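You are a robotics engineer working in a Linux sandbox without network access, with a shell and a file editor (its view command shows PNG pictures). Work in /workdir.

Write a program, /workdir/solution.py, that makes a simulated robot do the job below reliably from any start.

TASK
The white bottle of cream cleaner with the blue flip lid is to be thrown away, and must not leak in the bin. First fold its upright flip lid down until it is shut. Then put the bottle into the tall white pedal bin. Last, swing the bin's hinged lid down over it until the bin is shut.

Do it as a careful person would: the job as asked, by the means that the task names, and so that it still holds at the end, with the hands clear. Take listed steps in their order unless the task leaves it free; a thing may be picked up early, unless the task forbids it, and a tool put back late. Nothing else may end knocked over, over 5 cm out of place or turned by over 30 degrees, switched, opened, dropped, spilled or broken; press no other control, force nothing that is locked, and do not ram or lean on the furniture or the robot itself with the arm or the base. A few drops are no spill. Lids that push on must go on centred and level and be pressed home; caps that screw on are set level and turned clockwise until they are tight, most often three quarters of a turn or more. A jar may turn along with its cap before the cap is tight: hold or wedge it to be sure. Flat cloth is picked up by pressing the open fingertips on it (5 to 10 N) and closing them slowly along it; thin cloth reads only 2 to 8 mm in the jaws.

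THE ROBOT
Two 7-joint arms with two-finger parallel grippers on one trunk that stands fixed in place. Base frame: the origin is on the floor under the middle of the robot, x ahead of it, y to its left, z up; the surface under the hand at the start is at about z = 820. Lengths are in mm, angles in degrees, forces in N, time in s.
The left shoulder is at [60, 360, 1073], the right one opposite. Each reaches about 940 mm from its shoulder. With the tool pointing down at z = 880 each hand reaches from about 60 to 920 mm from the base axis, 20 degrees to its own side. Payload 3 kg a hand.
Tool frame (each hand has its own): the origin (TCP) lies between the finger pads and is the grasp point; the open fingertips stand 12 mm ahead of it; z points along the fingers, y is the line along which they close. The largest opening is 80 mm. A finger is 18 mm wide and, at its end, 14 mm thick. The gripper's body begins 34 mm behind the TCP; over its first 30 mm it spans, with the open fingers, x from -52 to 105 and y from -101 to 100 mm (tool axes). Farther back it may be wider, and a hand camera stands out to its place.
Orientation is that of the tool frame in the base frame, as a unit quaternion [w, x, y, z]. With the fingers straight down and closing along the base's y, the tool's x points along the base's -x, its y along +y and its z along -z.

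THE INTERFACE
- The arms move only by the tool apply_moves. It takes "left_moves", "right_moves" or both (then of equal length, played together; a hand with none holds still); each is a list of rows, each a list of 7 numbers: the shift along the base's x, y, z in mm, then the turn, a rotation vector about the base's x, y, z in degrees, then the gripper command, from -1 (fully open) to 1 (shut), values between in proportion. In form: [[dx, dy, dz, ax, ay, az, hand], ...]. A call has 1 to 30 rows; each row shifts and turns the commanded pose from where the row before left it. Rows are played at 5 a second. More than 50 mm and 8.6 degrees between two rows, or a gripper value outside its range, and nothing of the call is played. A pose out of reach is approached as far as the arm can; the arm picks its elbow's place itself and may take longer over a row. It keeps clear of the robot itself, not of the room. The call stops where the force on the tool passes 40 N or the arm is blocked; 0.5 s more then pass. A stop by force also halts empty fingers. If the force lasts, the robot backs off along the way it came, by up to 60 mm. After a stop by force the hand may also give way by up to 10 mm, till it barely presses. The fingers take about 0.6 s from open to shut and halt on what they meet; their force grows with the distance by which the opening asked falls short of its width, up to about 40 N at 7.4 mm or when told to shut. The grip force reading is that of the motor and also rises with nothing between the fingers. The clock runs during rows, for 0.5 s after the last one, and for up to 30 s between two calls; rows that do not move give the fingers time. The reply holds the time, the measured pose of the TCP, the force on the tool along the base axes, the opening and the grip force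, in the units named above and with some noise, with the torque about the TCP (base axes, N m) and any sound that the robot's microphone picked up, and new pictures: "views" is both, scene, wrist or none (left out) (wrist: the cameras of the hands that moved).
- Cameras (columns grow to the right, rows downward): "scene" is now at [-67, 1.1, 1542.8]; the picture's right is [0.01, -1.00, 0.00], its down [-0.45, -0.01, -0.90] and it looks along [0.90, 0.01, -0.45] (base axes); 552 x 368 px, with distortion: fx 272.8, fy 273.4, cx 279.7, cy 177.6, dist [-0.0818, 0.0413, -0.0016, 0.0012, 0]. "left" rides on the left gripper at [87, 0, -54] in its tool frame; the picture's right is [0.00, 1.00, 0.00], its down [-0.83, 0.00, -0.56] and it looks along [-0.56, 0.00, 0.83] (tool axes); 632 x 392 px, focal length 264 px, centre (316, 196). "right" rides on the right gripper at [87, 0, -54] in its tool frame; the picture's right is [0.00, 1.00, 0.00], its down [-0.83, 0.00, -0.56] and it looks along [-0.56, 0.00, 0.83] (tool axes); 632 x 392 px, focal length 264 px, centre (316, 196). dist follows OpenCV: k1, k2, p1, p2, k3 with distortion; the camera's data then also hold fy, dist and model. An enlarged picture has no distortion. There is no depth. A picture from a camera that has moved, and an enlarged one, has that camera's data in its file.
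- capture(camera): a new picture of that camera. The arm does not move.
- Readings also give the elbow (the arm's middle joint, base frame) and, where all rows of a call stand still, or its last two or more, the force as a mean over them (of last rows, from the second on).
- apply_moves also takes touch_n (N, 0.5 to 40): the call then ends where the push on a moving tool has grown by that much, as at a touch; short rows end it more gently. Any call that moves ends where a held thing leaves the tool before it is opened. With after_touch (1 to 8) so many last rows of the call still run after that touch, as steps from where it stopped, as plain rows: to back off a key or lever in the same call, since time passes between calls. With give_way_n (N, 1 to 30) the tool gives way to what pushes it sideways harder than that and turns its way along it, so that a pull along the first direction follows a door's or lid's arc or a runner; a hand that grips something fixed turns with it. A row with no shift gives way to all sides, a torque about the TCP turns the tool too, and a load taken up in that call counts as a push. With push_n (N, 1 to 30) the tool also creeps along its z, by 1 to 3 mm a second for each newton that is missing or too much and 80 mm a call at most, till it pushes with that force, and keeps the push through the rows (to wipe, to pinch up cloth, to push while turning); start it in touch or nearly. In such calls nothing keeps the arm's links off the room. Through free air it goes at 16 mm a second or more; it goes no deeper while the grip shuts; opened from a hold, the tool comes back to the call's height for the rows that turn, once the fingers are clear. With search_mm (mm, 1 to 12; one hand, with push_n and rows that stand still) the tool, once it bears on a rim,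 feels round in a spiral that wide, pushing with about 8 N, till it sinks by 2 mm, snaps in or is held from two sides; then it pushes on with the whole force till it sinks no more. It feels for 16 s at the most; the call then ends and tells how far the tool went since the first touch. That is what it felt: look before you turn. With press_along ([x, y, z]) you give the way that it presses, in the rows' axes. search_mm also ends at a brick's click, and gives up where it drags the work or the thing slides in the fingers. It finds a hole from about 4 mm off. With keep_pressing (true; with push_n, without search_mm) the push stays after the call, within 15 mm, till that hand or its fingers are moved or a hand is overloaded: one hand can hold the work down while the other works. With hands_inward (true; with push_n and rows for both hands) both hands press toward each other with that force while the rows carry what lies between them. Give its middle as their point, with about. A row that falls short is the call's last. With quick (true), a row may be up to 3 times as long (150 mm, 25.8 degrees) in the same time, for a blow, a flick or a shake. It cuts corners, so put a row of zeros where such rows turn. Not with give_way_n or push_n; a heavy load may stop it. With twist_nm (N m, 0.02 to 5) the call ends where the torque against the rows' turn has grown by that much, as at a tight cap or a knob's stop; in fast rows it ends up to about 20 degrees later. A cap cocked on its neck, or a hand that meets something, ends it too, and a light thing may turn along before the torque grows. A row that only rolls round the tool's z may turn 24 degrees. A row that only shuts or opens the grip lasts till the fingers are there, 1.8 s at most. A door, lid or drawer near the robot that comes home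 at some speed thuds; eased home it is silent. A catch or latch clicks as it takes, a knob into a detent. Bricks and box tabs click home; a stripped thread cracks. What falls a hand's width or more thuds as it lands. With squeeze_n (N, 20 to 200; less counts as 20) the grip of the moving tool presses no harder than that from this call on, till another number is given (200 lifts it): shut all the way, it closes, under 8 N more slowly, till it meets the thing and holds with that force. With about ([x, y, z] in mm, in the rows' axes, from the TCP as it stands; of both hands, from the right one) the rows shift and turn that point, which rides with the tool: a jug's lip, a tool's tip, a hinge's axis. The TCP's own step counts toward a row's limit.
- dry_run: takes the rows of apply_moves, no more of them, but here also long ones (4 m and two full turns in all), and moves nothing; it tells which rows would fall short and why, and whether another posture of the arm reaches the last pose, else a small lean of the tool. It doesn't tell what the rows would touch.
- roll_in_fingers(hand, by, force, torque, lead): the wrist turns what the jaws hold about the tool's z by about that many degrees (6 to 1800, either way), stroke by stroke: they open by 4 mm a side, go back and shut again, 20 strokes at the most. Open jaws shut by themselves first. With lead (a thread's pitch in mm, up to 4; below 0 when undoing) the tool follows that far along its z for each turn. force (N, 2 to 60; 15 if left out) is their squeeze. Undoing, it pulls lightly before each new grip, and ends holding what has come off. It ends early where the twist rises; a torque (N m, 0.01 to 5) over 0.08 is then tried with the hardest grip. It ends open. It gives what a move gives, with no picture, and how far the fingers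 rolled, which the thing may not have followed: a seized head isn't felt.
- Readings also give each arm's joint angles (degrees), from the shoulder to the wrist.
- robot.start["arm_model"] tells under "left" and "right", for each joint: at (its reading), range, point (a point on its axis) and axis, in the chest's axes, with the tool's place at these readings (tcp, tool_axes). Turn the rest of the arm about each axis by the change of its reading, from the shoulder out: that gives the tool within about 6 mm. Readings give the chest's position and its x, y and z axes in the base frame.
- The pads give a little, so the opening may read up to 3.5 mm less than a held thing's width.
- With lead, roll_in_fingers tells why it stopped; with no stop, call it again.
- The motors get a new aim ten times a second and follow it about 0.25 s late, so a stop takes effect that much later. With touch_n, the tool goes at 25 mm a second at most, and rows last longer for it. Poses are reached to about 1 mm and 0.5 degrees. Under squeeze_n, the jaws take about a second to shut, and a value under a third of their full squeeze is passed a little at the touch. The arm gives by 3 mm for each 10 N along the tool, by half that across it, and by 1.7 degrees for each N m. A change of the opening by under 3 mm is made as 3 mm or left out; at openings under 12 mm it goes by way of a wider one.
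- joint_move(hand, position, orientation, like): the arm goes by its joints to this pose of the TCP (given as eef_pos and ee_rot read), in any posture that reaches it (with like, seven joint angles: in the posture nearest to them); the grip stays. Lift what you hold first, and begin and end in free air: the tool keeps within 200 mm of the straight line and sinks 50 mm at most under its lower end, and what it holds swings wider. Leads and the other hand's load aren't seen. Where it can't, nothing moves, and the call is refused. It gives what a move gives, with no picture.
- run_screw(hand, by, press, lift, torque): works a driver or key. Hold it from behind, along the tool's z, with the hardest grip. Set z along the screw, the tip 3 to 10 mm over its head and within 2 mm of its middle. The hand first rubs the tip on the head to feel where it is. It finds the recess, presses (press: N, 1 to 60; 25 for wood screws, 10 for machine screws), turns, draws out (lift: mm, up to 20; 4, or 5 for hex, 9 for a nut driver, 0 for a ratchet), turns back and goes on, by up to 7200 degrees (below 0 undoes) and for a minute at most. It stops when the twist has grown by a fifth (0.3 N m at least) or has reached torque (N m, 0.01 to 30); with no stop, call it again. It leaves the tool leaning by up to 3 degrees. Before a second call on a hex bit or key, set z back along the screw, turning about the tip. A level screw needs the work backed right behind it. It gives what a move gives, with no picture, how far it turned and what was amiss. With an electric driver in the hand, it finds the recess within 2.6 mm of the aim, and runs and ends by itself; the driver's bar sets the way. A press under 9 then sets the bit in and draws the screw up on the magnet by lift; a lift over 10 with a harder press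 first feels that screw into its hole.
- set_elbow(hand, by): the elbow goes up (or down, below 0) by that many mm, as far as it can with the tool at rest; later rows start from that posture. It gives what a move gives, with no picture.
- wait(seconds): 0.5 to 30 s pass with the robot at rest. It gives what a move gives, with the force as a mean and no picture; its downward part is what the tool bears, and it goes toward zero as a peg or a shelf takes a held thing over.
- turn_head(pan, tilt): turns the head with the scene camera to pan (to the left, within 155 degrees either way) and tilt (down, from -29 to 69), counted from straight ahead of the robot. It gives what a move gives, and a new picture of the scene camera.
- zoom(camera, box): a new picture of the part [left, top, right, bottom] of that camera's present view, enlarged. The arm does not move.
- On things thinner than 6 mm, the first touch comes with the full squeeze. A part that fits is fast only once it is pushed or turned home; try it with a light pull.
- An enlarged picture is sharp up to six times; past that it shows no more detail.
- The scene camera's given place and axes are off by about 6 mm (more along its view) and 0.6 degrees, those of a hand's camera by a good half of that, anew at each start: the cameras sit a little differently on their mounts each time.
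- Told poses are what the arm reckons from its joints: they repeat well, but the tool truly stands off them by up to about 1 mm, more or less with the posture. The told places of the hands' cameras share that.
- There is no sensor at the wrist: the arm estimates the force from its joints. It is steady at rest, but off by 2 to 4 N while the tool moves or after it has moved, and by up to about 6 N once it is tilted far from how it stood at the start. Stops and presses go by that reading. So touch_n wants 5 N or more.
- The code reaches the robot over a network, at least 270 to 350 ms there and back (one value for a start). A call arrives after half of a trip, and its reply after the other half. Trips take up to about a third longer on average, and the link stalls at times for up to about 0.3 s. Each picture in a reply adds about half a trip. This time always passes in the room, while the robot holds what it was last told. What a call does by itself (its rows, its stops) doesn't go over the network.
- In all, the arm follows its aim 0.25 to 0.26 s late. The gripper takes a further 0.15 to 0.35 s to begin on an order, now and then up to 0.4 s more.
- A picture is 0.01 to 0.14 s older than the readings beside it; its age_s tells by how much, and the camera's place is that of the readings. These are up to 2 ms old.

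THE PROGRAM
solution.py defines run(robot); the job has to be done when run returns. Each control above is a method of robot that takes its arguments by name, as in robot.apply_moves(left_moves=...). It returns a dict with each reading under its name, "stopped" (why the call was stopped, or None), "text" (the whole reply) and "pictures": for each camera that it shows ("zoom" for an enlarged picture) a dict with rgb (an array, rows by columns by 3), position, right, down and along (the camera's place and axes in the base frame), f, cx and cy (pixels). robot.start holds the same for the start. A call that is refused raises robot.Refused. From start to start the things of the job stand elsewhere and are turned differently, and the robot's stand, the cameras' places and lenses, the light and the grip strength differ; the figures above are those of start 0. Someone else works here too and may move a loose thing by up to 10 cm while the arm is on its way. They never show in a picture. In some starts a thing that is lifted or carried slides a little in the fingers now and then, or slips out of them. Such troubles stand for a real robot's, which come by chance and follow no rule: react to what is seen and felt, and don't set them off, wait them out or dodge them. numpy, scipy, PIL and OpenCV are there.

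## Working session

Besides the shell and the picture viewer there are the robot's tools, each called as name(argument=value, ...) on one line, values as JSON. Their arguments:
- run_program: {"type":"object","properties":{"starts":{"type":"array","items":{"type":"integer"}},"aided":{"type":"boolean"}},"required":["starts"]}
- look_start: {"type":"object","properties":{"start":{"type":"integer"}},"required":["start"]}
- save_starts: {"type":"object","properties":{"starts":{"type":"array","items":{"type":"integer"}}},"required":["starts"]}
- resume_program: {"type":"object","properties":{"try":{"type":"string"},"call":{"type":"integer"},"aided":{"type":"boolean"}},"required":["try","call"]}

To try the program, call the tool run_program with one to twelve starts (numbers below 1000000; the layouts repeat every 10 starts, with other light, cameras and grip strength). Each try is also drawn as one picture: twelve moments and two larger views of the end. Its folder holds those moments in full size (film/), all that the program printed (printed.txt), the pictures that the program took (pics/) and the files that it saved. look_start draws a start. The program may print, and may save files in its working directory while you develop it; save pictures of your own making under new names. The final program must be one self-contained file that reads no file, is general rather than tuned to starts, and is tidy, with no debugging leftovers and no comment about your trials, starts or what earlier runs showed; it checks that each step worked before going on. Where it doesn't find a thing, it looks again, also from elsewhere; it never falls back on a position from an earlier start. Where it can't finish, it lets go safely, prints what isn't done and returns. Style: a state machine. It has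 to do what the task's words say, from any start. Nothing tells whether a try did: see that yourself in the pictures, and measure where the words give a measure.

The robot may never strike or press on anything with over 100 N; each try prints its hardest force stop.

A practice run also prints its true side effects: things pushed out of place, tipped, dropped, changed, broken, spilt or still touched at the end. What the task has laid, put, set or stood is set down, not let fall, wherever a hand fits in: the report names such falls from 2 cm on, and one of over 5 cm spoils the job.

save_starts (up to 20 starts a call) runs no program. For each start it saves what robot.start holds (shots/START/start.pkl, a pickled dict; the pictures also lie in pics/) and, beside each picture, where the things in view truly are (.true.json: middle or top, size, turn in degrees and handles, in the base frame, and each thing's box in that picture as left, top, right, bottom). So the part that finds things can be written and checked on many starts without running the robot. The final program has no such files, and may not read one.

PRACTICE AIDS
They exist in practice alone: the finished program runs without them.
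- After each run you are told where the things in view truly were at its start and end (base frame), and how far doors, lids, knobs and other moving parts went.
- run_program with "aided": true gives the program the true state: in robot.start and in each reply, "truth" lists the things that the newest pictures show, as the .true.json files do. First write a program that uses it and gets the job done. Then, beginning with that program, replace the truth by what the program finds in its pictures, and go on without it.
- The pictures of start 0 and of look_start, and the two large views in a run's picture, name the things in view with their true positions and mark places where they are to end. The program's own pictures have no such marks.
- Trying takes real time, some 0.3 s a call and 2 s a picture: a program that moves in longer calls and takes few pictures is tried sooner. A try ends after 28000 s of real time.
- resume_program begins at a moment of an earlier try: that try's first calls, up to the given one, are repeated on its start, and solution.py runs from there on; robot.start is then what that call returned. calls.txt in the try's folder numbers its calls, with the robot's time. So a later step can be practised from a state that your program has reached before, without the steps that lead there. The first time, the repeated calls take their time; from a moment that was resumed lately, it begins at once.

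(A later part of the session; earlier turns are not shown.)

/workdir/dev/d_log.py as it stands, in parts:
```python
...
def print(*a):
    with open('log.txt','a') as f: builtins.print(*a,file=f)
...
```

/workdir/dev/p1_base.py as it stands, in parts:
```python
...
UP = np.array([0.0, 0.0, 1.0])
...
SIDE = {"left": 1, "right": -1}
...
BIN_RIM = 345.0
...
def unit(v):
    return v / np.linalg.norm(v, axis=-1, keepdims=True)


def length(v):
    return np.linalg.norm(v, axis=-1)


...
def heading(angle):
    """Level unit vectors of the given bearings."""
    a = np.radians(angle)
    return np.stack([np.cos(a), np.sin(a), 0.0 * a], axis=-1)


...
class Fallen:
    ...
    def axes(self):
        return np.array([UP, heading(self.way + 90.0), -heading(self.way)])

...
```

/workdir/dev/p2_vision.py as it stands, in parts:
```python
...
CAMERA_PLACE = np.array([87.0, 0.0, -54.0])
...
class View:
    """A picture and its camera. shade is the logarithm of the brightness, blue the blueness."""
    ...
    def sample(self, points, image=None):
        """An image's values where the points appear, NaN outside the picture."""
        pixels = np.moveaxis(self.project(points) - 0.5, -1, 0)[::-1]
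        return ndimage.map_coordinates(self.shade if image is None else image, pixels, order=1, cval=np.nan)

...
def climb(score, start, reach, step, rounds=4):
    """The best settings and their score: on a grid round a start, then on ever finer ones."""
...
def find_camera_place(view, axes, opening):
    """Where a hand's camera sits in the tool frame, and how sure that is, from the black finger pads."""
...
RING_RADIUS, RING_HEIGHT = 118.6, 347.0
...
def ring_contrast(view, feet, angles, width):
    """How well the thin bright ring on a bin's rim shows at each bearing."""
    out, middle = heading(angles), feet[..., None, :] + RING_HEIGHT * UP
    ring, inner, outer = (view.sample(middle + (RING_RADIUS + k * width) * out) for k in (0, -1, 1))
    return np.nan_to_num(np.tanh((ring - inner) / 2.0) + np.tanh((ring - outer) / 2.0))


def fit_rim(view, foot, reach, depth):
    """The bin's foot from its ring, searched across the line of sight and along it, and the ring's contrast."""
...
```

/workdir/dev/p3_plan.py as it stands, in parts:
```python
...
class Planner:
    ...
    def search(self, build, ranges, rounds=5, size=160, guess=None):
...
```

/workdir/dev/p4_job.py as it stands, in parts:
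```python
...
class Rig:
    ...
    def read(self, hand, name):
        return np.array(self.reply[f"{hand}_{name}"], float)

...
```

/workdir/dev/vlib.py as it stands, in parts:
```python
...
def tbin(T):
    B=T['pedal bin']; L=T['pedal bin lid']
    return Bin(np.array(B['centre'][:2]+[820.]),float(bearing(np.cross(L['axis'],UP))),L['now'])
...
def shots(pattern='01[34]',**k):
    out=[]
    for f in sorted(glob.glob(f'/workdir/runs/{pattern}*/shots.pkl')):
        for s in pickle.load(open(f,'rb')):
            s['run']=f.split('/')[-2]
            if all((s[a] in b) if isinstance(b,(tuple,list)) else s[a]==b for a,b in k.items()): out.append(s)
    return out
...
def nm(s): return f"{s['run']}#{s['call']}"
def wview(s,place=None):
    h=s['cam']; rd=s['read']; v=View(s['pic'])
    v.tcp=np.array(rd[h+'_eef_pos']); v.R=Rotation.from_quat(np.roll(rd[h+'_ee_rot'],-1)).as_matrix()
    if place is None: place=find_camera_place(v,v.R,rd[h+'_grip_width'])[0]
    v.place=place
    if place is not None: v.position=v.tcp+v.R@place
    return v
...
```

View /workdir/runs/046_start305/film.png

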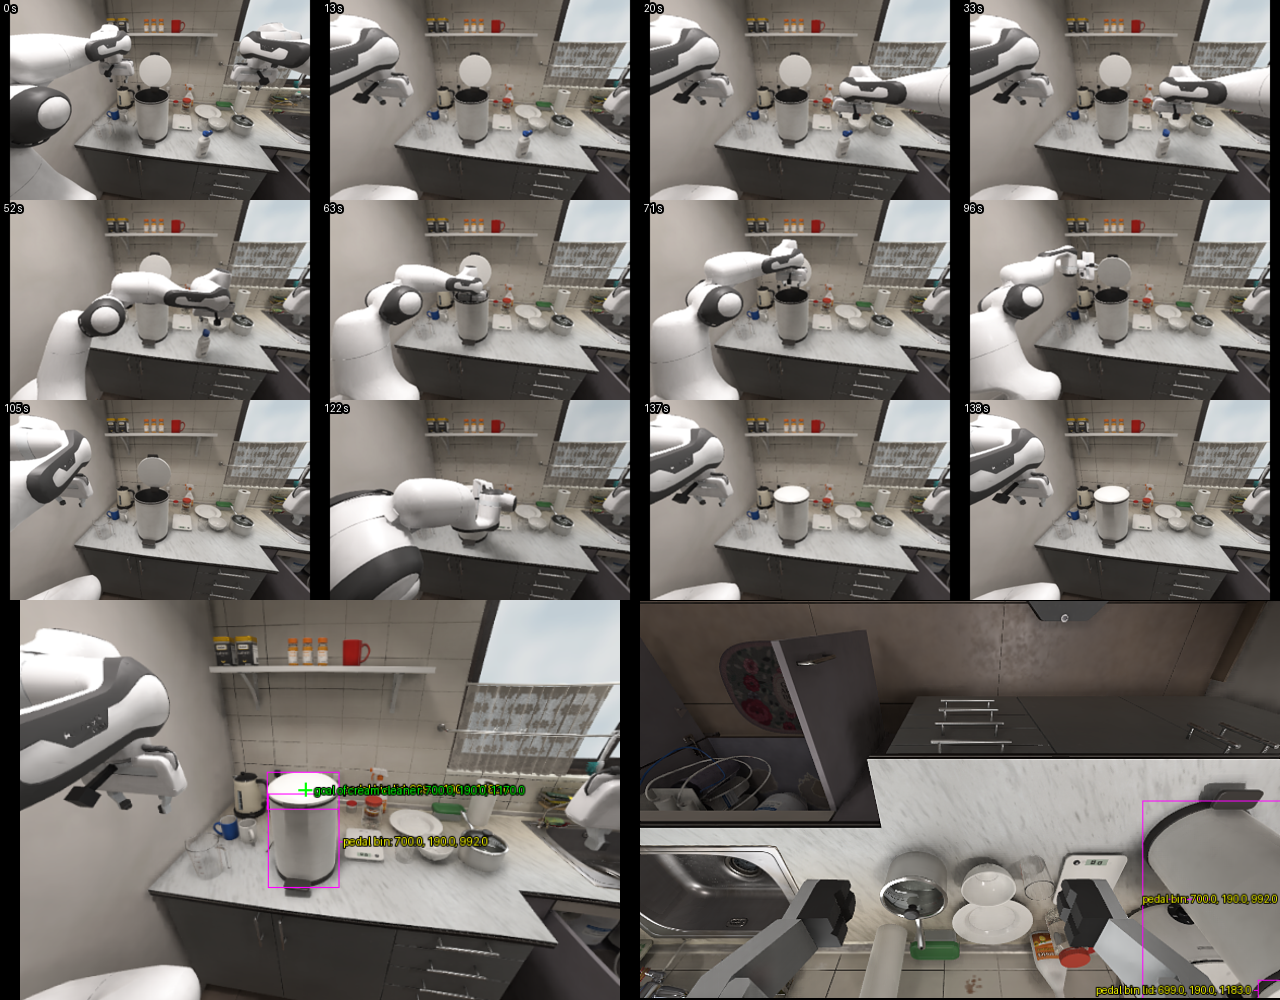

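```bash
cd /workdir/dev; cat d_log.py d_until.py d_stop.py; cat ../lg.py; ./mk.sh p1_base.py p2_vision.py p3_plan.py p4_job.py d_log.py
```

```text
# ---- dev: logging ----
import builtins, pickle, time, traceback
np.set_printoptions(precision=1,suppress=True,linewidth=200)
def print(*a):
    with open('log.txt','a') as f: builtins.print(*a,file=f)
TRUTH={}; SHOTS=[]; STATE=['']
def true_bin():
    B=TRUTH['pedal bin']; L=TRUTH['pedal bin lid']
    return Bin(np.array(B['centre'][:2]+[820.]),float(bearing(np.cross(L['axis'],UP))),L['now'])
def true_bottle():
    b=TRUTH['cream cleaner']; f=TRUTH['cream cleaner flip lid']
    return Bottle(np.array(b['centre'][:2]+[b['foot_top_z'][0]]),float(bearing(np.cross(UP,f['axis']))),f['now'])
class Spy:
    def __init__(s,r): s.r=r; s.start=r.start; s.Refused=r.Refused; s.n=0; s.last=r.start; s.note(r.start); s.prev=None
    def note(s,o):
        for t in o.get('truth') or []: TRUTH[t['name']]=t
    def __getattr__(s,name):
        def call(**k):
            o=getattr(s.r,name)(**k); s.n+=1; s.note(o)
            if 'left_eef_pos' in o: s.last=o
            for cam,p in (o.get('pictures') or {}).items():
                SHOTS.append(dict(state=STATE[0],call=s.n,cam=k.get('camera',cam),zoom=cam=='zoom',pic=p,truth={n:t for n,t in TRUTH.items() if 'cream' in n or 'pedal' in n},fresh=[t['name'] for t in o.get('truth') or []],
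                    read={n:v for n,v in s.last.items() if n.startswith(('left_','right_'))}))
            extra=[l for l in o['text'].split('\n') if l.startswith('heard') or 'reach' in l or 'slid' in l]
            if name=='apply_moves':
                h='left' if 'left_moves' in k else 'right'
                print(f"  #{s.n} [{o['t']:.1f}] {h} {len(k[h+'_moves'])}r p",np.array(o[h+'_eef_pos']),'F',o[h+'_wrist_force'],'w',o[h+'_grip_width'],o[h+'_grasp_force'],'q',np.round(o[h+'_joint angles']).astype(int).tolist(),(o['stopped'] or '')[:80],*[e[:150] for e in extra])
            else: print(f"  #{s.n} {name}",k,*extra)
            if 'cream cleaner' in TRUTH and 'pedal bin lid' in TRUTH and 'cream cleaner flip lid' in TRUTH:
                b=TRUTH['cream cleaner']; now=f"bottle {b['centre']} tilt {b['tilt']} flip {TRUTH['cream cleaner flip lid']['now']} bin {TRUTH['pedal bin']['centre'][:2]} {TRUTH['pedal bin']['yaw']} lid {TRUTH['pedal bin lid']['now']}"
                if now!=s.prev: print('        TRUTH',now); s.prev=now
            return o
        return call
def true_fallen():
    c=np.array(TRUTH['cream cleaner']['centre']); u=unit(np.array(TRUTH['cream cleaner flip lid']['centre'])-c)
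    return c+92.0*u,float(bearing(-u))
_laf=Job.look_at_fallen
def _laf2(self,hand):
    try: return _laf(self,hand)
    finally:
        if 'cream cleaner flip lid' in TRUTH: c,w=true_fallen(); print('NOTE fallen err',self.fallen.cap-c,'z %.0f way %.1f roll'%(c[2],wrap(self.fallen.way-w)),self.fallen.roll,'flip %.0f'%self.fallen.flip,TRUTH['cream cleaner flip lid']['now'])
Job.look_at_fallen=_laf2
def _wrap_plan(name):
    f=getattr(Planner,name)
    def g(self,*a,**k):
        t=time.process_time(); p=f(self,*a,**k)
        if name!='route' or p.settings is not None: print(f"    plan {name} {p.hand} cost {p.cost:.1f} fault {p.fault:.1f} t {time.process_time()-t:.1f}",' '.join(f'{n}:{l.room.min():.0f}' for n,l in p.legs.items()),'' if name=='route' else np.round(p.settings).astype(int).tolist(), 'q',np.round(np.degrees(list(p.legs.values())[0].q)).astype(int).tolist())
        return p
    setattr(Planner,name,g)
for _n in [n for n in vars(Planner) if not n.startswith('_') and n not in ('search','outward','take')]: _wrap_plan(_n)
def _wrap_state(name):
    f=getattr(Job,name)
    def g(self):
        STATE[0]=name; print('STATE',name)
        try: return f(self)
        finally: print('    EST',*([self.bottle.foot,round(float(self.bottle.facing)),round(float(self.bottle.flip))] if self.bottle else []),'|',*([self.bin.foot,round(float(self.bin.hinge),1),self.bin.lid] if self.bin else []),*(['FALLEN',self.fallen.cap,round(float(self.fallen.way)),self.fallen.roll,round(float(self.fallen.flip))] if self.fallen else []))
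    g.__name__=name; setattr(Job,name,g)
_names=list(vars(Job))
for _n in _names[_names.index('draw_back'):]:
    if callable(getattr(Job,_n)) and not _n.startswith('_'): _wrap_state(_n)
_run=run
def run(robot):
    try: _run(Spy(robot))
    except Exception: print(traceback.format_exc()); raise
    finally: pickle.dump(SHOTS,open('shots.pkl','wb'))

# ---- dev: stop once the bottle stands again ----
def _halt(self):
    print('NOTE halt',TRUTH['cream cleaner']['centre'],TRUTH['cream cleaner']['tilt'],'flip',TRUTH['cream cleaner flip lid']['now']); self.bin=self.bottle=None
_sb=Job.stand_bottle_up; STOOD=[]
def _sb2(self):
    r=_sb(self); STOOD.append(1); return r
_sb2.__name__='stand_bottle_up'; Job.stand_bottle_up=_sb2
_fl=Job.fold_flip_lid
def _fl2(self): return _halt(self) if STOOD else _fl(self)
_fl2.__name__='fold_flip_lid'; Job.fold_flip_lid=_fl2

def _stop(self):
    STATE[0]='after'
    v=self.rig.look('scene'); c=np.array(TRUTH['cream cleaner flip lid']['centre']); print('NOTE',TRUTH['cream cleaner'],TRUTH['cream cleaner flip lid'])
    if c[2]>800: self.rig.zoom(v,c,120.); self.rig.zoom(v,c,240.)
    self.bin=self.bottle=None
for _n in ('find_bottle','shut_bin','fold_flip_lid'):
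    def _w(f):
        def g(self): return _stop(self) if DROPPED else f(self)
        g.__name__=f.__name__; return g
    setattr(Job,_n,_w(getattr(Job,_n)))
import sys,re,glob
f=sorted(glob.glob(f'/workdir/runs/{sys.argv[1]}*/log.txt'))[0]; want=sys.argv[2].split(',') if len(sys.argv)>2 else None; st=''
for l in open(f).read().split('\n'):
    if l.startswith('STATE'): st=l[6:]
    if l.startswith(('STATE','Setback','NOTE','Not done','Done','Traceback')) or not want or any(w in st for w in want):
        if l.startswith('    EST') or 'plan route' in l: continue
        l=re.sub(r' q \[.*?\]','',l); l=re.sub(r' bin \[.*','',l); l=re.sub(r' +',' ',l)
        print(l[:190])
```

run_program(starts=[305], aided=true)

```text
start 305: the program ran to its end; ended at 131 s after 48 calls; force stops 0; side effects: none; picture: runs/047_start305/film.png
truly, at the start (base frame, mm): cream cleaner flip lid middle [495.0, -189.0, 1046.0], turned to 100.0 degrees (shut 0.0, open 150.0); cream cleaner middle [519.0, -177.0, 923.0], turned 116.0 degrees; pedal bin middle [700.0, 190.0, 992.0], turned -90.0 degrees; pedal bin lid middle [848.0, 190.0, 1294.0], turned to 94.0 degrees (shut 0.0, open 94.0)
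truly, at the end (base frame, mm): cream cleaner flip lid middle [703.0, 190.0, 1054.0], turned to -0.0 degrees (shut 0.0, open 150.0); cream cleaner middle [703.0, 189.0, 947.0], turned 119.0 degrees; pedal bin middle [700.0, 190.0, 992.0], turned -90.0 degrees; pedal bin lid middle [699.0, 190.0, 1183.0], turned to -0.0 degrees (shut 0.0, open 94.0)
truly, parts that move: cream cleaner flip lid turns from 0 (shut) to 150 (open) degrees: 100 at the start, -0 to 100 on the way, -0 at the end; pedal bin lid turns from 0 (shut) to 94 (open) degrees: 94 at the start, -0 to 94 on the way, -0 at the end; kitchen scale tare button slides from 0 (shut) to 2 (open) mm: -0 at the start, -0 to -0 on the way, -0 at the end; pedal turns from 0 (shut) to 6 (open) degrees: -0 at the start, -0 to -0 on the way, -0 at the end; rice cooker heat dial turns from 210 (shut) to 0 (open) degrees: 210 at the start, 210 to 210 on the way, 210 at the end
```

```bash
cd /workdir; python lg.py 047 fold; cat > solution.py <<'E'
def run(robot):
    s=robot.start
    print(s['text'][:1500])
    for t in s.get('truth') or []:
        if 'cream' in t['name']: print(t)
    r=robot.capture(camera='right')
    for t in r.get('truth') or []:
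        if 'cream' in t['name']: print(t)
E
```

```text
STATE draw_back
STATE find_bin
STATE look_into_bin
STATE find_bottle
STATE fold_flip_lid
 plan fold right cost 2.7 fault 0.0 t 0.8 start:157 reach:100 sweep:93 press:81 leave:109 [0, -1, 0]
 #10 [18.4] right 8r p [ 525. -173. 1133.1] F [1.7, -0.8, -0.9] w 80.1 0.0 
 #11 capture {'camera': 'right'}
 plan fold right cost 1.2 fault 0.0 t 0.7 start:157 reach:100 sweep:93 press:81 leave:109 [0, -1, 0]
 #12 [21.5] right 1r p [ 525.2 -173.7 1132.1] F [1.0, -0.1, -0.2] w 80.1 0.0 
 #13 [23.2] right 1r p [ 525.2 -173.9 1132.1] F [1.0, -0.1, -0.5] w 0.0 12.2 
 #14 [25.2] right 6r p [ 463.9 -213.2 1067.4] F [2.2, -1.0, 1.5] w 0.0 12.7 
 #15 [28.4] right 12r p [ 520.4 -177.1 1059.1] F [1.5, -1.1, -0.4] w 0.0 12.0 
 TRUTH bottle [519.0, -177.0, 923.0] tilt 0 flip 18.7
 #16 [31.6] right 12r p [ 525.2 -174.7 1047. ] F [0.1, -0.7, 6.0] w 0.0 12.4 heard: click
 TRUTH bottle [519.0, -177.0, 923.0] tilt 0 flip -0.0
 #17 [33.0] right 3r p [ 525.5 -173.9 1133.2] F [1.1, -0.7, -1.2] w 0.0 12.0 
 #18 [34.8] right 1r p [ 525.5 -173.8 1133. ] F [1.0, -0.7, -1.0] w 80.1 0.0 
 #19 capture {'camera': 'right'}
STATE choose_hand
STATE put_in_bin
STATE look_into_bin
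STATE shut_bin
STATE tip_bin_lid
STATE shut_bin
STATE find_bin
Done.
```

resume_program(try="046_start305", call=16, aided=true)

```text
start 305: the program ran to its end; ended at 30 s after 1 calls; force stops 0; side effects: none; picture: runs/048_start305/film.png
truly, at the start (base frame, mm): cream cleaner flip lid middle [495.0, -189.0, 1046.0], turned to 100.0 degrees (shut 0.0, open 150.0); cream cleaner middle [519.0, -177.0, 923.0], turned 116.0 degrees; pedal bin middle [700.0, 190.0, 992.0], turned -90.0 degrees; pedal bin lid middle [848.0, 190.0, 1294.0], turned to 94.0 degrees (shut 0.0, open 94.0)
truly, at the end (base frame, mm): cream cleaner flip lid middle [519.0, -177.0, 1033.0], turned to 8.1 degrees (shut 0.0, open 150.0); cream cleaner middle [519.0, -177.0, 923.0], turned 116.0 degrees; pedal bin middle [700.0, 190.0, 992.0], turned -90.0 degrees; pedal bin lid middle [848.0, 190.0, 1294.0], turned to 94.0 degrees (shut 0.0, open 94.0); kitchen scale tare button middle [774.0, -105.0, 839.0], slid to -0.0 (shut 0.0, open 2.0); tumbler middle [800.0, -220.0, 866.0], turned -90.0 degrees; cereal bowl middle [830.0, -350.0, 854.0], turned -90.0 degrees; pedal middle [550.0, 190.0, 859.0], turned to -0.0 degrees (shut 0.0, open 6.0); kitchen scale middle [860.0, -50.0, 829.0], turned -90.0 degrees
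truly, parts that move: cream cleaner flip lid turns from 0 (shut) to 150 (open) degrees: 100 at the start, 8.1 to 100 on the way, 8.1 at the end; pedal bin lid turns from 0 (shut) to 94 (open) degrees: 94 at the start, 94 to 94 on the way, 94 at the end; kitchen scale tare button slides from 0 (shut) to 2 (open) mm: -0 at the start, -0 to -0 on the way, -0 at the end; pedal turns from 0 (shut) to 6 (open) degrees: -0 at the start, -0 to -0 on the way, -0 at the end
t: 29.9
left_eef_pos: [301.3, 430.3, 1299.6]
left_ee_rot: [-0.002, 0.0, 1.0, -0.001]
left_wrist_force: [-0.9, 2.2, 0.8]
left_wrist_torque: [-0.15, -0.08, 0.02]
left_grip_width: 80.1
left_grasp_force: 0.0
left_joint angles: [-3.7, -50.9, -6.2, 127.0, -4.8, 103.9, -8.7]
left_elbow: [-133.9, 355.7, 1336.1]
right_eef_pos: [522.3, -174.3, 1052.4]
right_ee_rot: [0.003, 0.002, 1.0, 0.005]
right_wrist_force: [0.3, -0.7, -0.2]
right_wrist_torque: [0.02, -0.02, 0.13]
right_grip_width: 0.0
right_grasp_force: 12.1
right_joint angles: [3.7, -7.8, 17.6, 130.3, 3.4, 56.7, 19.6]
right_elbow: [93.0, -333.1, 1396.9]
right joints allow a turn about the tool's z of: [100.0, -230.0]
chest position: [0.2, -0.0, 1073.1]
chest axes: [[1.0, 0.0, 0.0], [0.0, 1.0, 0.0], [0.0, 0.0, 1.0]]
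head pan, tilt: [8.2, 26.4]
{'name': 'cream cleaner flip lid', 'centre': [519.0, -177.0, 1033.0], 'handles': [[538.0, -168.0, 1033.0]], 'moves': 'turns', 'axis': [0.44, -0.9, 0.0], 'pivot': [501.0, -186.0, 1027.0], 'now': 8.1, 'shut_open': [0.0, 150.0]}
{'name': 'cream cleaner', 'centre': [519.0, -177.0, 923.0], 'size': [80.0, 46.0, 205.0], 'yaw': 116.0, 'tilt': 0, 'foot_top_z': [820.0, 1025.0]}
{'name': 'cream cleaner flip lid', 'centre': [519.0, -177.0, 1033.0], 'handles': [[538.0, -168.0, 1033.0]], 'moves': 'turns', 'axis': [0.44, -0.9, 0.0], 'pivot': [501.0, -186.0, 1027.0], 'now': 8.1, 'shut_open': [0.0, 150.0]}
{'name': 'cream cleaner', 'centre': [519.0, -177.0, 923.0], 'size': [80.0, 46.0, 205.0], 'yaw': 116.0, 'tilt': 0, 'foot_top_z': [820.0, 1025.0]}
```

resume_program(try="046_start305", call=15, aided=true)

```text
start 305: the program ran to its end; ended at 27 s after 1 calls; force stops 0; side effects: none; picture: runs/049_start305/film.png
truly, at the start (base frame, mm): cream cleaner flip lid middle [495.0, -189.0, 1046.0], turned to 100.0 degrees (shut 0.0, open 150.0); cream cleaner middle [519.0, -177.0, 923.0], turned 116.0 degrees; pedal bin middle [700.0, 190.0, 992.0], turned -90.0 degrees; pedal bin lid middle [848.0, 190.0, 1294.0], turned to 94.0 degrees (shut 0.0, open 94.0)
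truly, at the end (base frame, mm): cream cleaner flip lid middle [514.0, -179.0, 1041.0], turned to 34.4 degrees (shut 0.0, open 150.0); cream cleaner middle [519.0, -177.0, 923.0], turned 116.0 degrees; pedal bin middle [700.0, 190.0, 992.0], turned -90.0 degrees; pedal bin lid middle [848.0, 190.0, 1294.0], turned to 94.0 degrees (shut 0.0, open 94.0); kitchen scale tare button middle [774.0, -105.0, 839.0], slid to -0.0 (shut 0.0, open 2.0); tumbler middle [800.0, -220.0, 866.0], turned -90.0 degrees; cereal bowl middle [830.0, -350.0, 854.0], turned -90.0 degrees; pedal middle [550.0, 190.0, 859.0], turned to -0.0 degrees (shut 0.0, open 6.0); kitchen scale middle [860.0, -50.0, 829.0], turned -90.0 degrees
truly, parts that move: cream cleaner flip lid turns from 0 (shut) to 150 (open) degrees: 100 at the start, 34.4 to 100 on the way, 34.4 at the end; pedal bin lid turns from 0 (shut) to 94 (open) degrees: 94 at the start, 94 to 94 on the way, 94 at the end; kitchen scale tare button slides from 0 (shut) to 2 (open) mm: -0 at the start, -0 to -0 on the way, -0 at the end; pedal turns from 0 (shut) to 6 (open) degrees: -0 at the start, -0 to -0 on the way, -0 at the end
t: 26.7
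left_eef_pos: [301.2, 430.2, 1299.7]
left_ee_rot: [-0.001, 0.0, 1.0, -0.001]
left_wrist_force: [-0.8, 0.6, 0.7]
left_wrist_torque: [0.04, -0.04, 0.04]
left_grip_width: 80.1
left_grasp_force: 0.0
left_joint angles: [-3.7, -50.9, -6.2, 127.0, -4.8, 103.9, -8.7]
left_elbow: [-133.9, 356.0, 1336.0]
right_eef_pos: [517.6, -176.4, 1068.8]
right_ee_rot: [0.004, 0.002, 1.0, 0.005]
right_wrist_force: [-0.3, 0.5, 0.2]
right_wrist_torque: [-0.09, -0.19, -0.09]
right_grip_width: 0.0
right_grasp_force: 12.1
right_joint angles: [3.7, -9.8, 17.4, 129.8, 3.9, 59.0, 19.1]
right_elbow: [82.0, -334.0, 1398.0]
right joints allow a turn about the tool's z of: [100.0, -230.0]
chest position: [0.1, -0.0, 1073.1]
chest axes: [[1.0, 0.0, 0.0001], [0.0, 1.0, 0.0], [-0.0001, 0.0, 1.0]]
head pan, tilt: [8.2, 26.4]
{'name': 'cream cleaner flip lid', 'centre': [514.0, -180.0, 1041.0], 'handles': [[532.0, -171.0, 1051.0]], 'moves': 'turns', 'axis': [0.44, -0.9, 0.0], 'pivot': [501.0, -186.0, 1027.0], 'now': 34.4, 'shut_open': [0.0, 150.0]}
{'name': 'cream cleaner', 'centre': [519.0, -177.0, 923.0], 'size': [80.0, 46.0, 205.0], 'yaw': 116.0, 'tilt': 0, 'foot_top_z': [820.0, 1025.0]}
{'name': 'cream cleaner flip lid', 'centre': [514.0, -180.0, 1041.0], 'handles': [[532.0, -171.0, 1051.0]], 'moves': 'turns', 'axis': [0.44, -0.9, 0.0], 'pivot': [501.0, -186.0, 1027.0], 'now': 34.4, 'shut_open': [0.0, 150.0]}
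{'name': 'cream cleaner', 'centre': [519.0, -177.0, 923.0], 'size': [80.0, 46.0, 205.0], 'yaw': 116.0, 'tilt': 0, 'foot_top_z': [820.0, 1025.0]}
```

```bash
cd /workdir/dev; cat vlib.py; cat ../runs/046_start305/pics/006_left.json; echo; cat ../runs/046_start305/pics/000_left.json; echo; grep -n "EST" ../runs/047_start305/log.txt | head -4; grep -n "#5 \|#6 " ../runs/047_start305/log.txt; ls ../runs/*/shots.pkl | wc -l
```

```text
import sys,time,pickle,json,glob,builtins
exec(open('/workdir/dev/p1_base.py').read())
import os
if os.path.exists('/workdir/dev/p2_vision.py'): exec(open('/workdir/dev/p2_vision.py').read())
np.set_printoptions(precision=1,suppress=True,linewidth=190)
def tbin(T):
    B=T['pedal bin']; L=T['pedal bin lid']
    return Bin(np.array(B['centre'][:2]+[820.]),float(bearing(np.cross(L['axis'],UP))),L['now'])
def tbot(T):
    b=T['cream cleaner']; f=T['cream cleaner flip lid']
    return Bottle(np.array(b['centre'][:2]+[b['foot_top_z'][0]]),float(bearing(np.cross(UP,f['axis']))),f['now'])
def shots(pattern='01[34]',**k):
    out=[]
    for f in sorted(glob.glob(f'/workdir/runs/{pattern}*/shots.pkl')):
        for s in pickle.load(open(f,'rb')):
            s['run']=f.split('/')[-2]
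            if all((s[a] in b) if isinstance(b,(tuple,list)) else s[a]==b for a,b in k.items()): out.append(s)
    return out
def starts():
    out=[]
    for s in sorted(int(d) for d in os.listdir('/workdir/shots')):
        d=pickle.load(open(f'/workdir/shots/{s}/start.pkl','rb'))
        T={t['name']:t for t in json.load(open(f'/workdir/shots/{s}/pics/000_scene.true.json'))['things']}
        out.append(dict(pic=d['pictures']['scene'],truth=T,run=f's{s}',call=0,state='start',zoom=False,cam='scene'))
    return out
def sheet(ims,cols,w=None,names=None):
    ims=[np.ascontiguousarray(i if i.ndim==3 else np.dstack([i]*3)).astype('u1') for i in ims]
    if w: ims=[cv2.resize(i,(w,int(i.shape[0]*w/i.shape[1])),interpolation=cv2.INTER_AREA if w<i.shape[1] else cv2.INTER_CUBIC) for i in ims]
    H=max(i.shape[0] for i in ims); W=max(i.shape[1] for i in ims); M=np.zeros((H*((len(ims)+cols-1)//cols),W*cols,3),'u1')
    for k,i in enumerate(ims):
        if names: cv2.putText(i,str(names[k]),(3,12),0,.42,(255,255,0))
        M[k//cols*H:k//cols*H+i.shape[0],k%cols*W:k%cols*W+i.shape[1]]=i
    cv2.imwrite('/workdir/m.png',M[...,::-1])
def nm(s): return f"{s['run']}#{s['call']}"
def wview(s,place=None):
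    h=s['cam']; rd=s['read']; v=View(s['pic'])
    v.tcp=np.array(rd[h+'_eef_pos']); v.R=Rotation.from_quat(np.roll(rd[h+'_ee_rot'],-1)).as_matrix()
    if place is None: place=find_camera_place(v,v.R,rd[h+'_grip_width'])[0]
    v.place=place
    if place is not None: v.position=v.tcp+v.R@place
    return v
def rect(v,pts): return np.nan_to_num(np.dstack([v.sample(pts,v.rgb[...,c].astype(float)) for c in range(3)]))
def tfallen(T):
    c=np.array(T['cream cleaner']['centre']); u=unit(np.array(T['cream cleaner flip lid']['centre'])-c)
    return c+92.0*u,float(bearing(-u))
def fshots(*pats):
    return [s for p in pats for s in shots(p) if s['cam'] in SIDE and not s['zoom'] and s['truth'].get('cream cleaner',{}).get('tilt',0)>45 and s['state'] in ('find_fallen','survey_counter','stand_bottle_up','drag_bottle_clear','move_bottle','look_again')]
{"position": [620.0, 153.9, 1385.8], "right": [-0.7374, 0.6688, -0.0944], "down": [0.611, 0.72, 0.3289], "along": [0.2879, 0.1849, -0.9396], "f": 264.3, "cx": 316.0, "cy": 196.0, "age_s": 0.083}
{"position": [486.8, 359.8, 1360.1], "right": [-0.001, 1.0, 0.0003], "down": [0.8276, 0.0007, 0.5613], "along": [0.5613, 0.0008, -0.8276], "f": 264.3, "cx": 316.0, "cy": 196.0, "age_s": 0.107}
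5:    EST |
9:    EST | [686.3 196.4 820. ] 0.0 94.0
15:    EST | [697.4 189.3 820. ] 0.0 94.0
19:    EST [ 519.7 -175.1  820. ] 26 100 | [697.4 189.3 820. ] 0.0 94.0
12:  #5 [8.6] left 10r p [ 671.7  200.8 1312.2] F [-0.5, 1.8, 0.0] w 80.1 0.1 q [2, 26, 12, 46, 11, 110, 64] 
13:  #6 capture {'camera': 'left'}
96
```

View /workdir/runs/046_start305/pics/006_left.png

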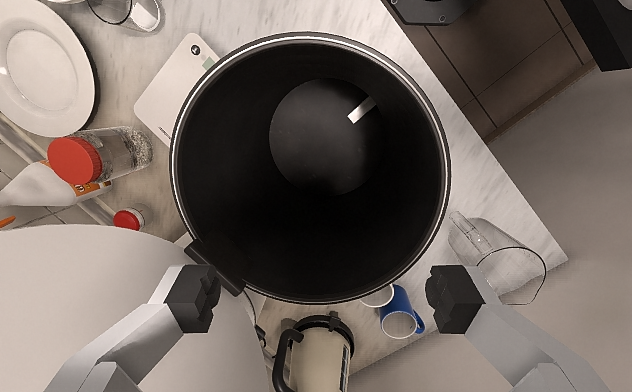

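```bash
cd /workdir/dev; cat > e29.py <<'E'
from vlib import *
from PIL import Image
def load(run,n):
    p=json.load(open(f'/workdir/runs/{run}/pics/{n}.json')); p['rgb']=np.array(Image.open(f'/workdir/runs/{run}/pics/{n}.png').convert('RGB')); return p
CAM=np.array([[0,1,0],[-0.83,0,-0.56],[-0.56,0,0.83]],float).T; CAM/=np.linalg.norm(CAM,axis=0)
for run in ('046_start305','047_start305'):
  for n in ('000_left','006_left','000_right','012_right'):
    try: v=View(load(run,n))
    except FileNotFoundError: continue
    R=v.axes@CAM.T; tcp=v.position-R@CAMERA_PLACE
    pl,q=find_camera_place(v,R,80.1); print(run,n,pl,round(q,3))
    if n=='006_left':
        for place in (pl,CAMERA_PLACE,prev):
            v.position=tcp+R@place
            for g in ([686.3,196.4,820.],[700,190,820.]): print('    ',place,fit_rim(v,np.array(g),50.,30.))
    prev=pl
E
python e29.py; grep -h "EST" ../runs/04[05]*/log.txt | sed 's/.*| //' | awk '{print $3}' | sort | uniq -c
```

```text
046_start305 000_left [ 80.8  -2.8 -53.5] 0.792
046_start305 006_left [ 80.7  -2.6 -53.5] 0.86
     [ 80.7  -2.6 -53.5] (array([698.6, 189.8, 819.5]), np.float32(0.65687203))
     [ 80.7  -2.6 -53.5] (array([696.6, 192.1, 824.3]), np.float32(0.32887504))
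     [ 87.   0. -54.] (array([688.8, 185.4, 831.4]), np.float32(0.40854678))
     [ 87.   0. -54.] (array([692.5, 187.2, 821.4]), np.float32(0.65723014))
     [ 80.8  -2.8 -53.5] (array([698.7, 189.6, 819.5]), np.float32(0.65730935))
     [ 80.8  -2.8 -53.5] (array([698.6, 189.5, 819.5]), np.float32(0.6571211))
046_start305 000_right [ 85.8   1.6 -53.3] 0.734
046_start305 012_right [ 85.9   1.6 -53.3] 0.78
047_start305 000_left [ 80.8  -2.8 -53.5] 0.792
047_start305 006_left [ 80.7  -2.6 -53.5] 0.855
     [ 80.7  -2.6 -53.5] (array([697.9, 189.6, 820.4]), np.float32(0.6599018))
     [ 80.7  -2.6 -53.5] (array([694.2, 187.9, 830.3]), np.float32(0.40632546))
     [ 87.   0. -54.] (array([691.8, 187.1, 822.3]), np.float32(0.6598579))
     [ 87.   0. -54.] (array([688.1, 185.3, 832.2]), np.float32(0.40628287))
     [ 80.8  -2.8 -53.5] (array([697.9, 189.4, 820.5]), np.float32(0.66066366))
     [ 80.8  -2.8 -53.5] (array([694.2, 187.7, 830.3]), np.float32(0.4060798))
047_start305 000_right [ 85.8   1.6 -53.3] 0.734
047_start305 012_right [ 85.9   1.6 -53.3] 0.773
     22 
    269 820.
      1 820.]
      3 831.3]
```

```bash
cd /workdir/dev; cat > e30.py <<'E'
from vlib import *
import multiprocessing as mp
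cv2.setNumThreads(1)
S=[s for p in ('02[79]','03','04') for s in shots(p,state='look_into_bin') if 'pedal bin lid' in s['truth'] and s['cam'] in SIDE]
print(len(S),os.cpu_count())
def fit2(view, foot, reach, depth):
    sight = unit(foot + RING_HEIGHT * UP - view.position)
    across = unit(np.cross(sight, view.axes[:, 1]))
    axes = np.array([across, np.cross(sight, across), sight])
    dark = np.vstack([heading(np.arange(0.0, 360.0, 20.0)) * r + BIN_RIM * UP for r in (95.0, 107.0)])
    def rough(shifts):
        feet = foot + shifts @ axes
        inside = np.nan_to_num(view.sample(feet[:, None] + dark), nan=5.0).mean(axis=1)
        return ring_contrast(view, feet, np.arange(0.0, 360.0, 10.0), 6.0).mean(axis=1) - 0.2 * inside
    def fine(shifts):
        return ring_contrast(view, foot + shifts @ axes, np.arange(0.0, 360.0, 3.0), 3.0).mean(axis=1)
    stride = 0.018 * length(foot + RING_HEIGHT * UP - view.position)
    shift, _ = climb(rough, np.zeros(3), [reach, reach, depth], [2.0, 2.0, stride], rounds=1)
    shift, quality = climb(fine, shift, [5.0, 5.0, 3.5*stride], [0.8, 0.8, stride / 3], rounds=3)
    return foot + shift @ axes, quality
def job(i):
    s=S[i]; v=wview(s); B=tbin(s['truth']); rng=np.random.default_rng(i); out=[]
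    for k in range(3):
        g=B.foot+np.append(rng.uniform(-15,15,2),0)
        r=[]
        for f in (fit_rim,fit2):
            t=time.process_time(); ft,q=f(v,g,50.,30.); r+=[*(ft-B.foot),q,time.process_time()-t]
        out.append([i]+r)
    return out
with mp.Pool(min(8,os.cpu_count())) as P: R=np.array([r for o in P.map(job,range(len(S))) for r in o])
np.save('e30.npy',R)
for name,E in (('old',R[:,1:6]),('new',R[:,6:])):
    print(name,'n',len(E),'|z|>5:',(abs(E[:,2])>5).sum(),'xy>4:',(length(E[:,:2])>4).sum(),'z pct',np.percentile(E[:,2],[0,1,50,99,100]),'xy',np.percentile(length(E[:,:2]),[50,99,100]),'q',np.round(np.percentile(E[:,3],[0,1,10,50]),2).tolist(),'t',E[:,4].mean())
for r in R[(abs(R[:,8])>4)|(length(R[:,6:8])>4)]: print(nm(S[int(r[0])]),r[1:])
E
OMP_NUM_THREADS=1 OPENBLAS_NUM_THREADS=1 timeout 570 python e30.py
```

```text
117 2
old n 351 |z|>5: 7 xy>4: 5 z pct [-2.1 -1.8 -0.   9.8 10.5] xy [1.2 4.6 6. ] q [0.25, 0.35, 0.49, 0.58] t 0.40202384221937376
new n 351 |z|>5: 0 xy>4: 0 z pct [-2.1 -1.8 -0.   2.3  2.8] xy [1.1 2.4 2.7] q [0.45, 0.46, 0.5, 0.58] t 0.5117704885897433
```

```bash
cd /workdir; python - <<'E'
import glob,re
import numpy as np
rows=[]
for f in sorted(glob.glob('runs/04[057]*/log.txt')+glob.glob('runs/03[5-9]*/log.txt')+glob.glob('runs/029*/log.txt')):
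    L=open(f).read().split('\n'); st=''; flip=None; seq=[]
    for i,l in enumerate(L):
        if l.startswith('STATE'): st=l[6:]; seq=[]
        m=re.search(r'flip (-?[\d.]+) bin',l)
        if m: flip=float(m[1])
        if st=='fold_flip_lid' and l.startswith('  #') and ' w 0.' in l or st=='fold_flip_lid' and ' w -0.' in l:
            seq.append((l,flip))
            if len(seq)==4:
                l=re.sub(r' q \[.*?\]','',l); print(f.split('/')[1],'before',seq[0][1],'swept',flip, re.sub(r' +',' ',l)[10:150])
E
```

```text
029_start210 before 100.0 swept 18.2 ] right 12r p [ 620.8 -298.1 1047.3] F [0.9, 1.4, 7.6] w 0.0 31.7 heard: click
029_start211 before 100.0 swept 18.2 ] right 9r p [ 706. -156.8 1052. ] F [1.8, 2.1, 6.3] w 0.0 20.0 heard: click
029_start211 before -0.0 swept -0.0 3] right 10r p [ 749.4 -236.4 1048.5] F [0.8, -0.8, 4.4] w 0.0 22.4 
029_start212 before 100.0 swept 20.0 ] right 12r p [ 433.2 -280.7 1047.7] F [-1.6, -0.6, 8.8] w 0.0 17.5 heard: click
029_start213 before 100.0 swept 21.2 ] right 12r p [ 494.8 -186.9 1047.5] F [-2.5, -1.6, 7.4] w 0.0 21.0 heard: click
029_start214 before 100.0 swept 20.2 ] right 12r p [ 731.5 -284.5 1047.4] F [-1.8, -1.6, 9.3] w 0.0 26.7 heard: click
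029_start215 before 100.0 swept 18.9 ] right 12r p [ 525.7 -172.6 1047.4] F [-1.8, -0.6, 7.0] w 0.0 29.6 heard: click
029_start216 before 100.0 swept 19.9 ] right 12r p [ 691. -197.1 1047.2] F [-0.7, -1.6, 5.0] w 0.0 19.2 heard: click
029_start217 before 100.0 swept 19.6 ] right 12r p [ 480.9 -253.3 1047.5] F [-1.9, 0.4, 9.0] w 0.0 18.9 heard: click
029_start218 before 100.0 swept 20.0 ] right 12r p [ 417.7 -55.7 1047.6] F [-1.4, 1.2, 6.5] w 0.0 24.4 heard: click
029_start218 before -0.0 swept -0.0 ] right 12r p [ 416. -54.6 1047.7] F [-1.6, -1.0, 6.8] w 0.0 24.2 
029_start219 before 100.0 swept 18.5 ] right 12r p [ 499.4 -188.2 1047.3] F [0.1, 2.0, 3.0] w 0.0 32.4 heard: click
029_start220 before 100.0 swept 20.0 ] right 12r p [ 620.5 -296.8 1047.5] F [0.9, 2.8, 8.4] w 0.0 29.9 heard: click
029_start221 before 100.0 swept 15.0 ] right 9r p [ 705.5 -157.8 1052.6] F [-0.2, -1.8, 6.1] w 0.0 17.3 heard: click
040_start230 before 100.0 swept 20.9 ] right 12r p [ 619.9 -297.5 1046.7] F [-0.5, -0.7, 4.4] w 0.0 34.0 heard: click
040_start231 before 100.0 swept 18.5 ] right 9r p [ 706.4 -155.9 1052.5] F [2.4, -1.7, 5.9] w 0.0 22.7 heard: click
040_start232 before 100.0 swept 19.1 ] right 12r p [ 430.3 -279.8 1047.7] F [-1.0, 0.1, 9.6] w 0.0 20.4 heard: click
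040_start233 before 100.0 swept 19.3 ] right 12r p [ 495.7 -185.9 1047.8] F [0.2, -0.4, 8.7] w 0.0 24.1 heard: click
040_start234 before 100.0 swept 19.3 ] right 12r p [ 730.7 -286.2 1047.6] F [-3.2, -0.2, 7.7] w 0.0 28.1 heard: click
040_start235 before 100.0 swept 18.5 ] right 12r p [ 526.3 -174. 1047.1] F [-1.9, -0.3, 9.4] w 0.0 35.0 heard: click
040_start236 before 100.0 swept 19.9 ] right 12r p [ 689.7 -198.2 1047.1] F [-1.9, -1.2, 5.3] w 0.0 25.0 heard: click
040_start237 before 100.0 swept 19.9 ] right 12r p [ 481.1 -254.4 1047.3] F [-2.0, -0.5, 8.6] w 0.0 19.2 heard: click
040_start238 before 100.0 swept 19.3 ] right 12r p [ 417.9 -56.1 1047.1] F [-0.3, 0.0, 8.6] w 0.0 31.9 heard: click
040_start239 before 100.0 swept 19.5 ] right 12r p [ 498.6 -188.1 1046.8] F [-1.5, -2.4, 6.1] w 0.0 29.4 heard: click
040_start240 before 100.0 swept 19.8 ] right 12r p [ 619.1 -298.9 1047.6] F [-0.6, 1.8, 7.1] w 0.0 21.4 heard: click
040_start241 before 100.0 swept 18.9 ] right 9r p [ 706.8 -154.2 1052.8] F [1.5, -1.9, 3.8] w 0.0 26.6 heard: click
045_start250 before 100.0 swept 18.6 ] right 12r p [ 619.6 -297.7 1047.7] F [0.4, -1.3, 6.4] w 0.0 32.4 heard: click
045_start251 before 100.0 swept 19.8 ] right 10r p [ 716.3 -156.4 1051.3] F [1.7, 0.8, 3.6] w 0.0 21.9 heard: click
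045_start252 before 100.0 swept 19.5 ] right 12r p [ 431.8 -278.6 1047.7] F [-0.7, 0.6, 8.7] w 0.0 27.4 heard: click
045_start253 before 100.0 swept 18.7 ] right 12r p [ 495.3 -186.9 1047.4] F [-1.3, -0.4, 10.0] w 0.0 21.3 heard: click
045_start254 before 100.0 swept 19.6 ] right 12r p [ 730. -286.8 1047.3] F [-2.7, 0.2, 7.0] w 0.0 21.4 heard: click
045_start255 before 100.0 swept 18.8 ] right 12r p [ 527.8 -173.2 1048. ] F [-2.7, 0.8, 6.5] w 0.0 29.4 heard: click
045_start256 before 100.0 swept 19.3 ] right 12r p [ 689.7 -197.9 1047.3] F [2.6, -2.2, 7.6] w 0.0 21.7 heard: click
045_start257 before 100.0 swept 18.8 ] right 12r p [ 481.5 -253.5 1047.6] F [0.7, -0.2, 7.9] w 0.0 34.3 heard: click
045_start258 before 100.0 swept 18.8 ] right 12r p [ 417.3 -55.3 1047.5] F [-1.9, -2.5, 9.9] w 0.0 22.9 heard: click
045_start258 before -0.0 swept -0.0 .9] right 9r p [ 507. -48.7 1050.8] F [1.2, -1.4, 8.3] w 0.0 22.4 
045_start258 before -0.0 swept -0.0 .0] right 9r p [ 500.6 -48.9 1050.3] F [0.8, -0.5, 7.9] w 0.0 22.9 
045_start259 before 100.0 swept 18.1 ] right 12r p [ 499.8 -189.6 1046.9] F [-3.1, 1.8, 9.2] w 0.0 29.1 heard: click
047_start305 before 100.0 swept 18.7 ] right 12r p [ 525.2 -174.7 1047. ] F [0.1, -0.7, 6.0] w 0.0 12.4 heard: click
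```

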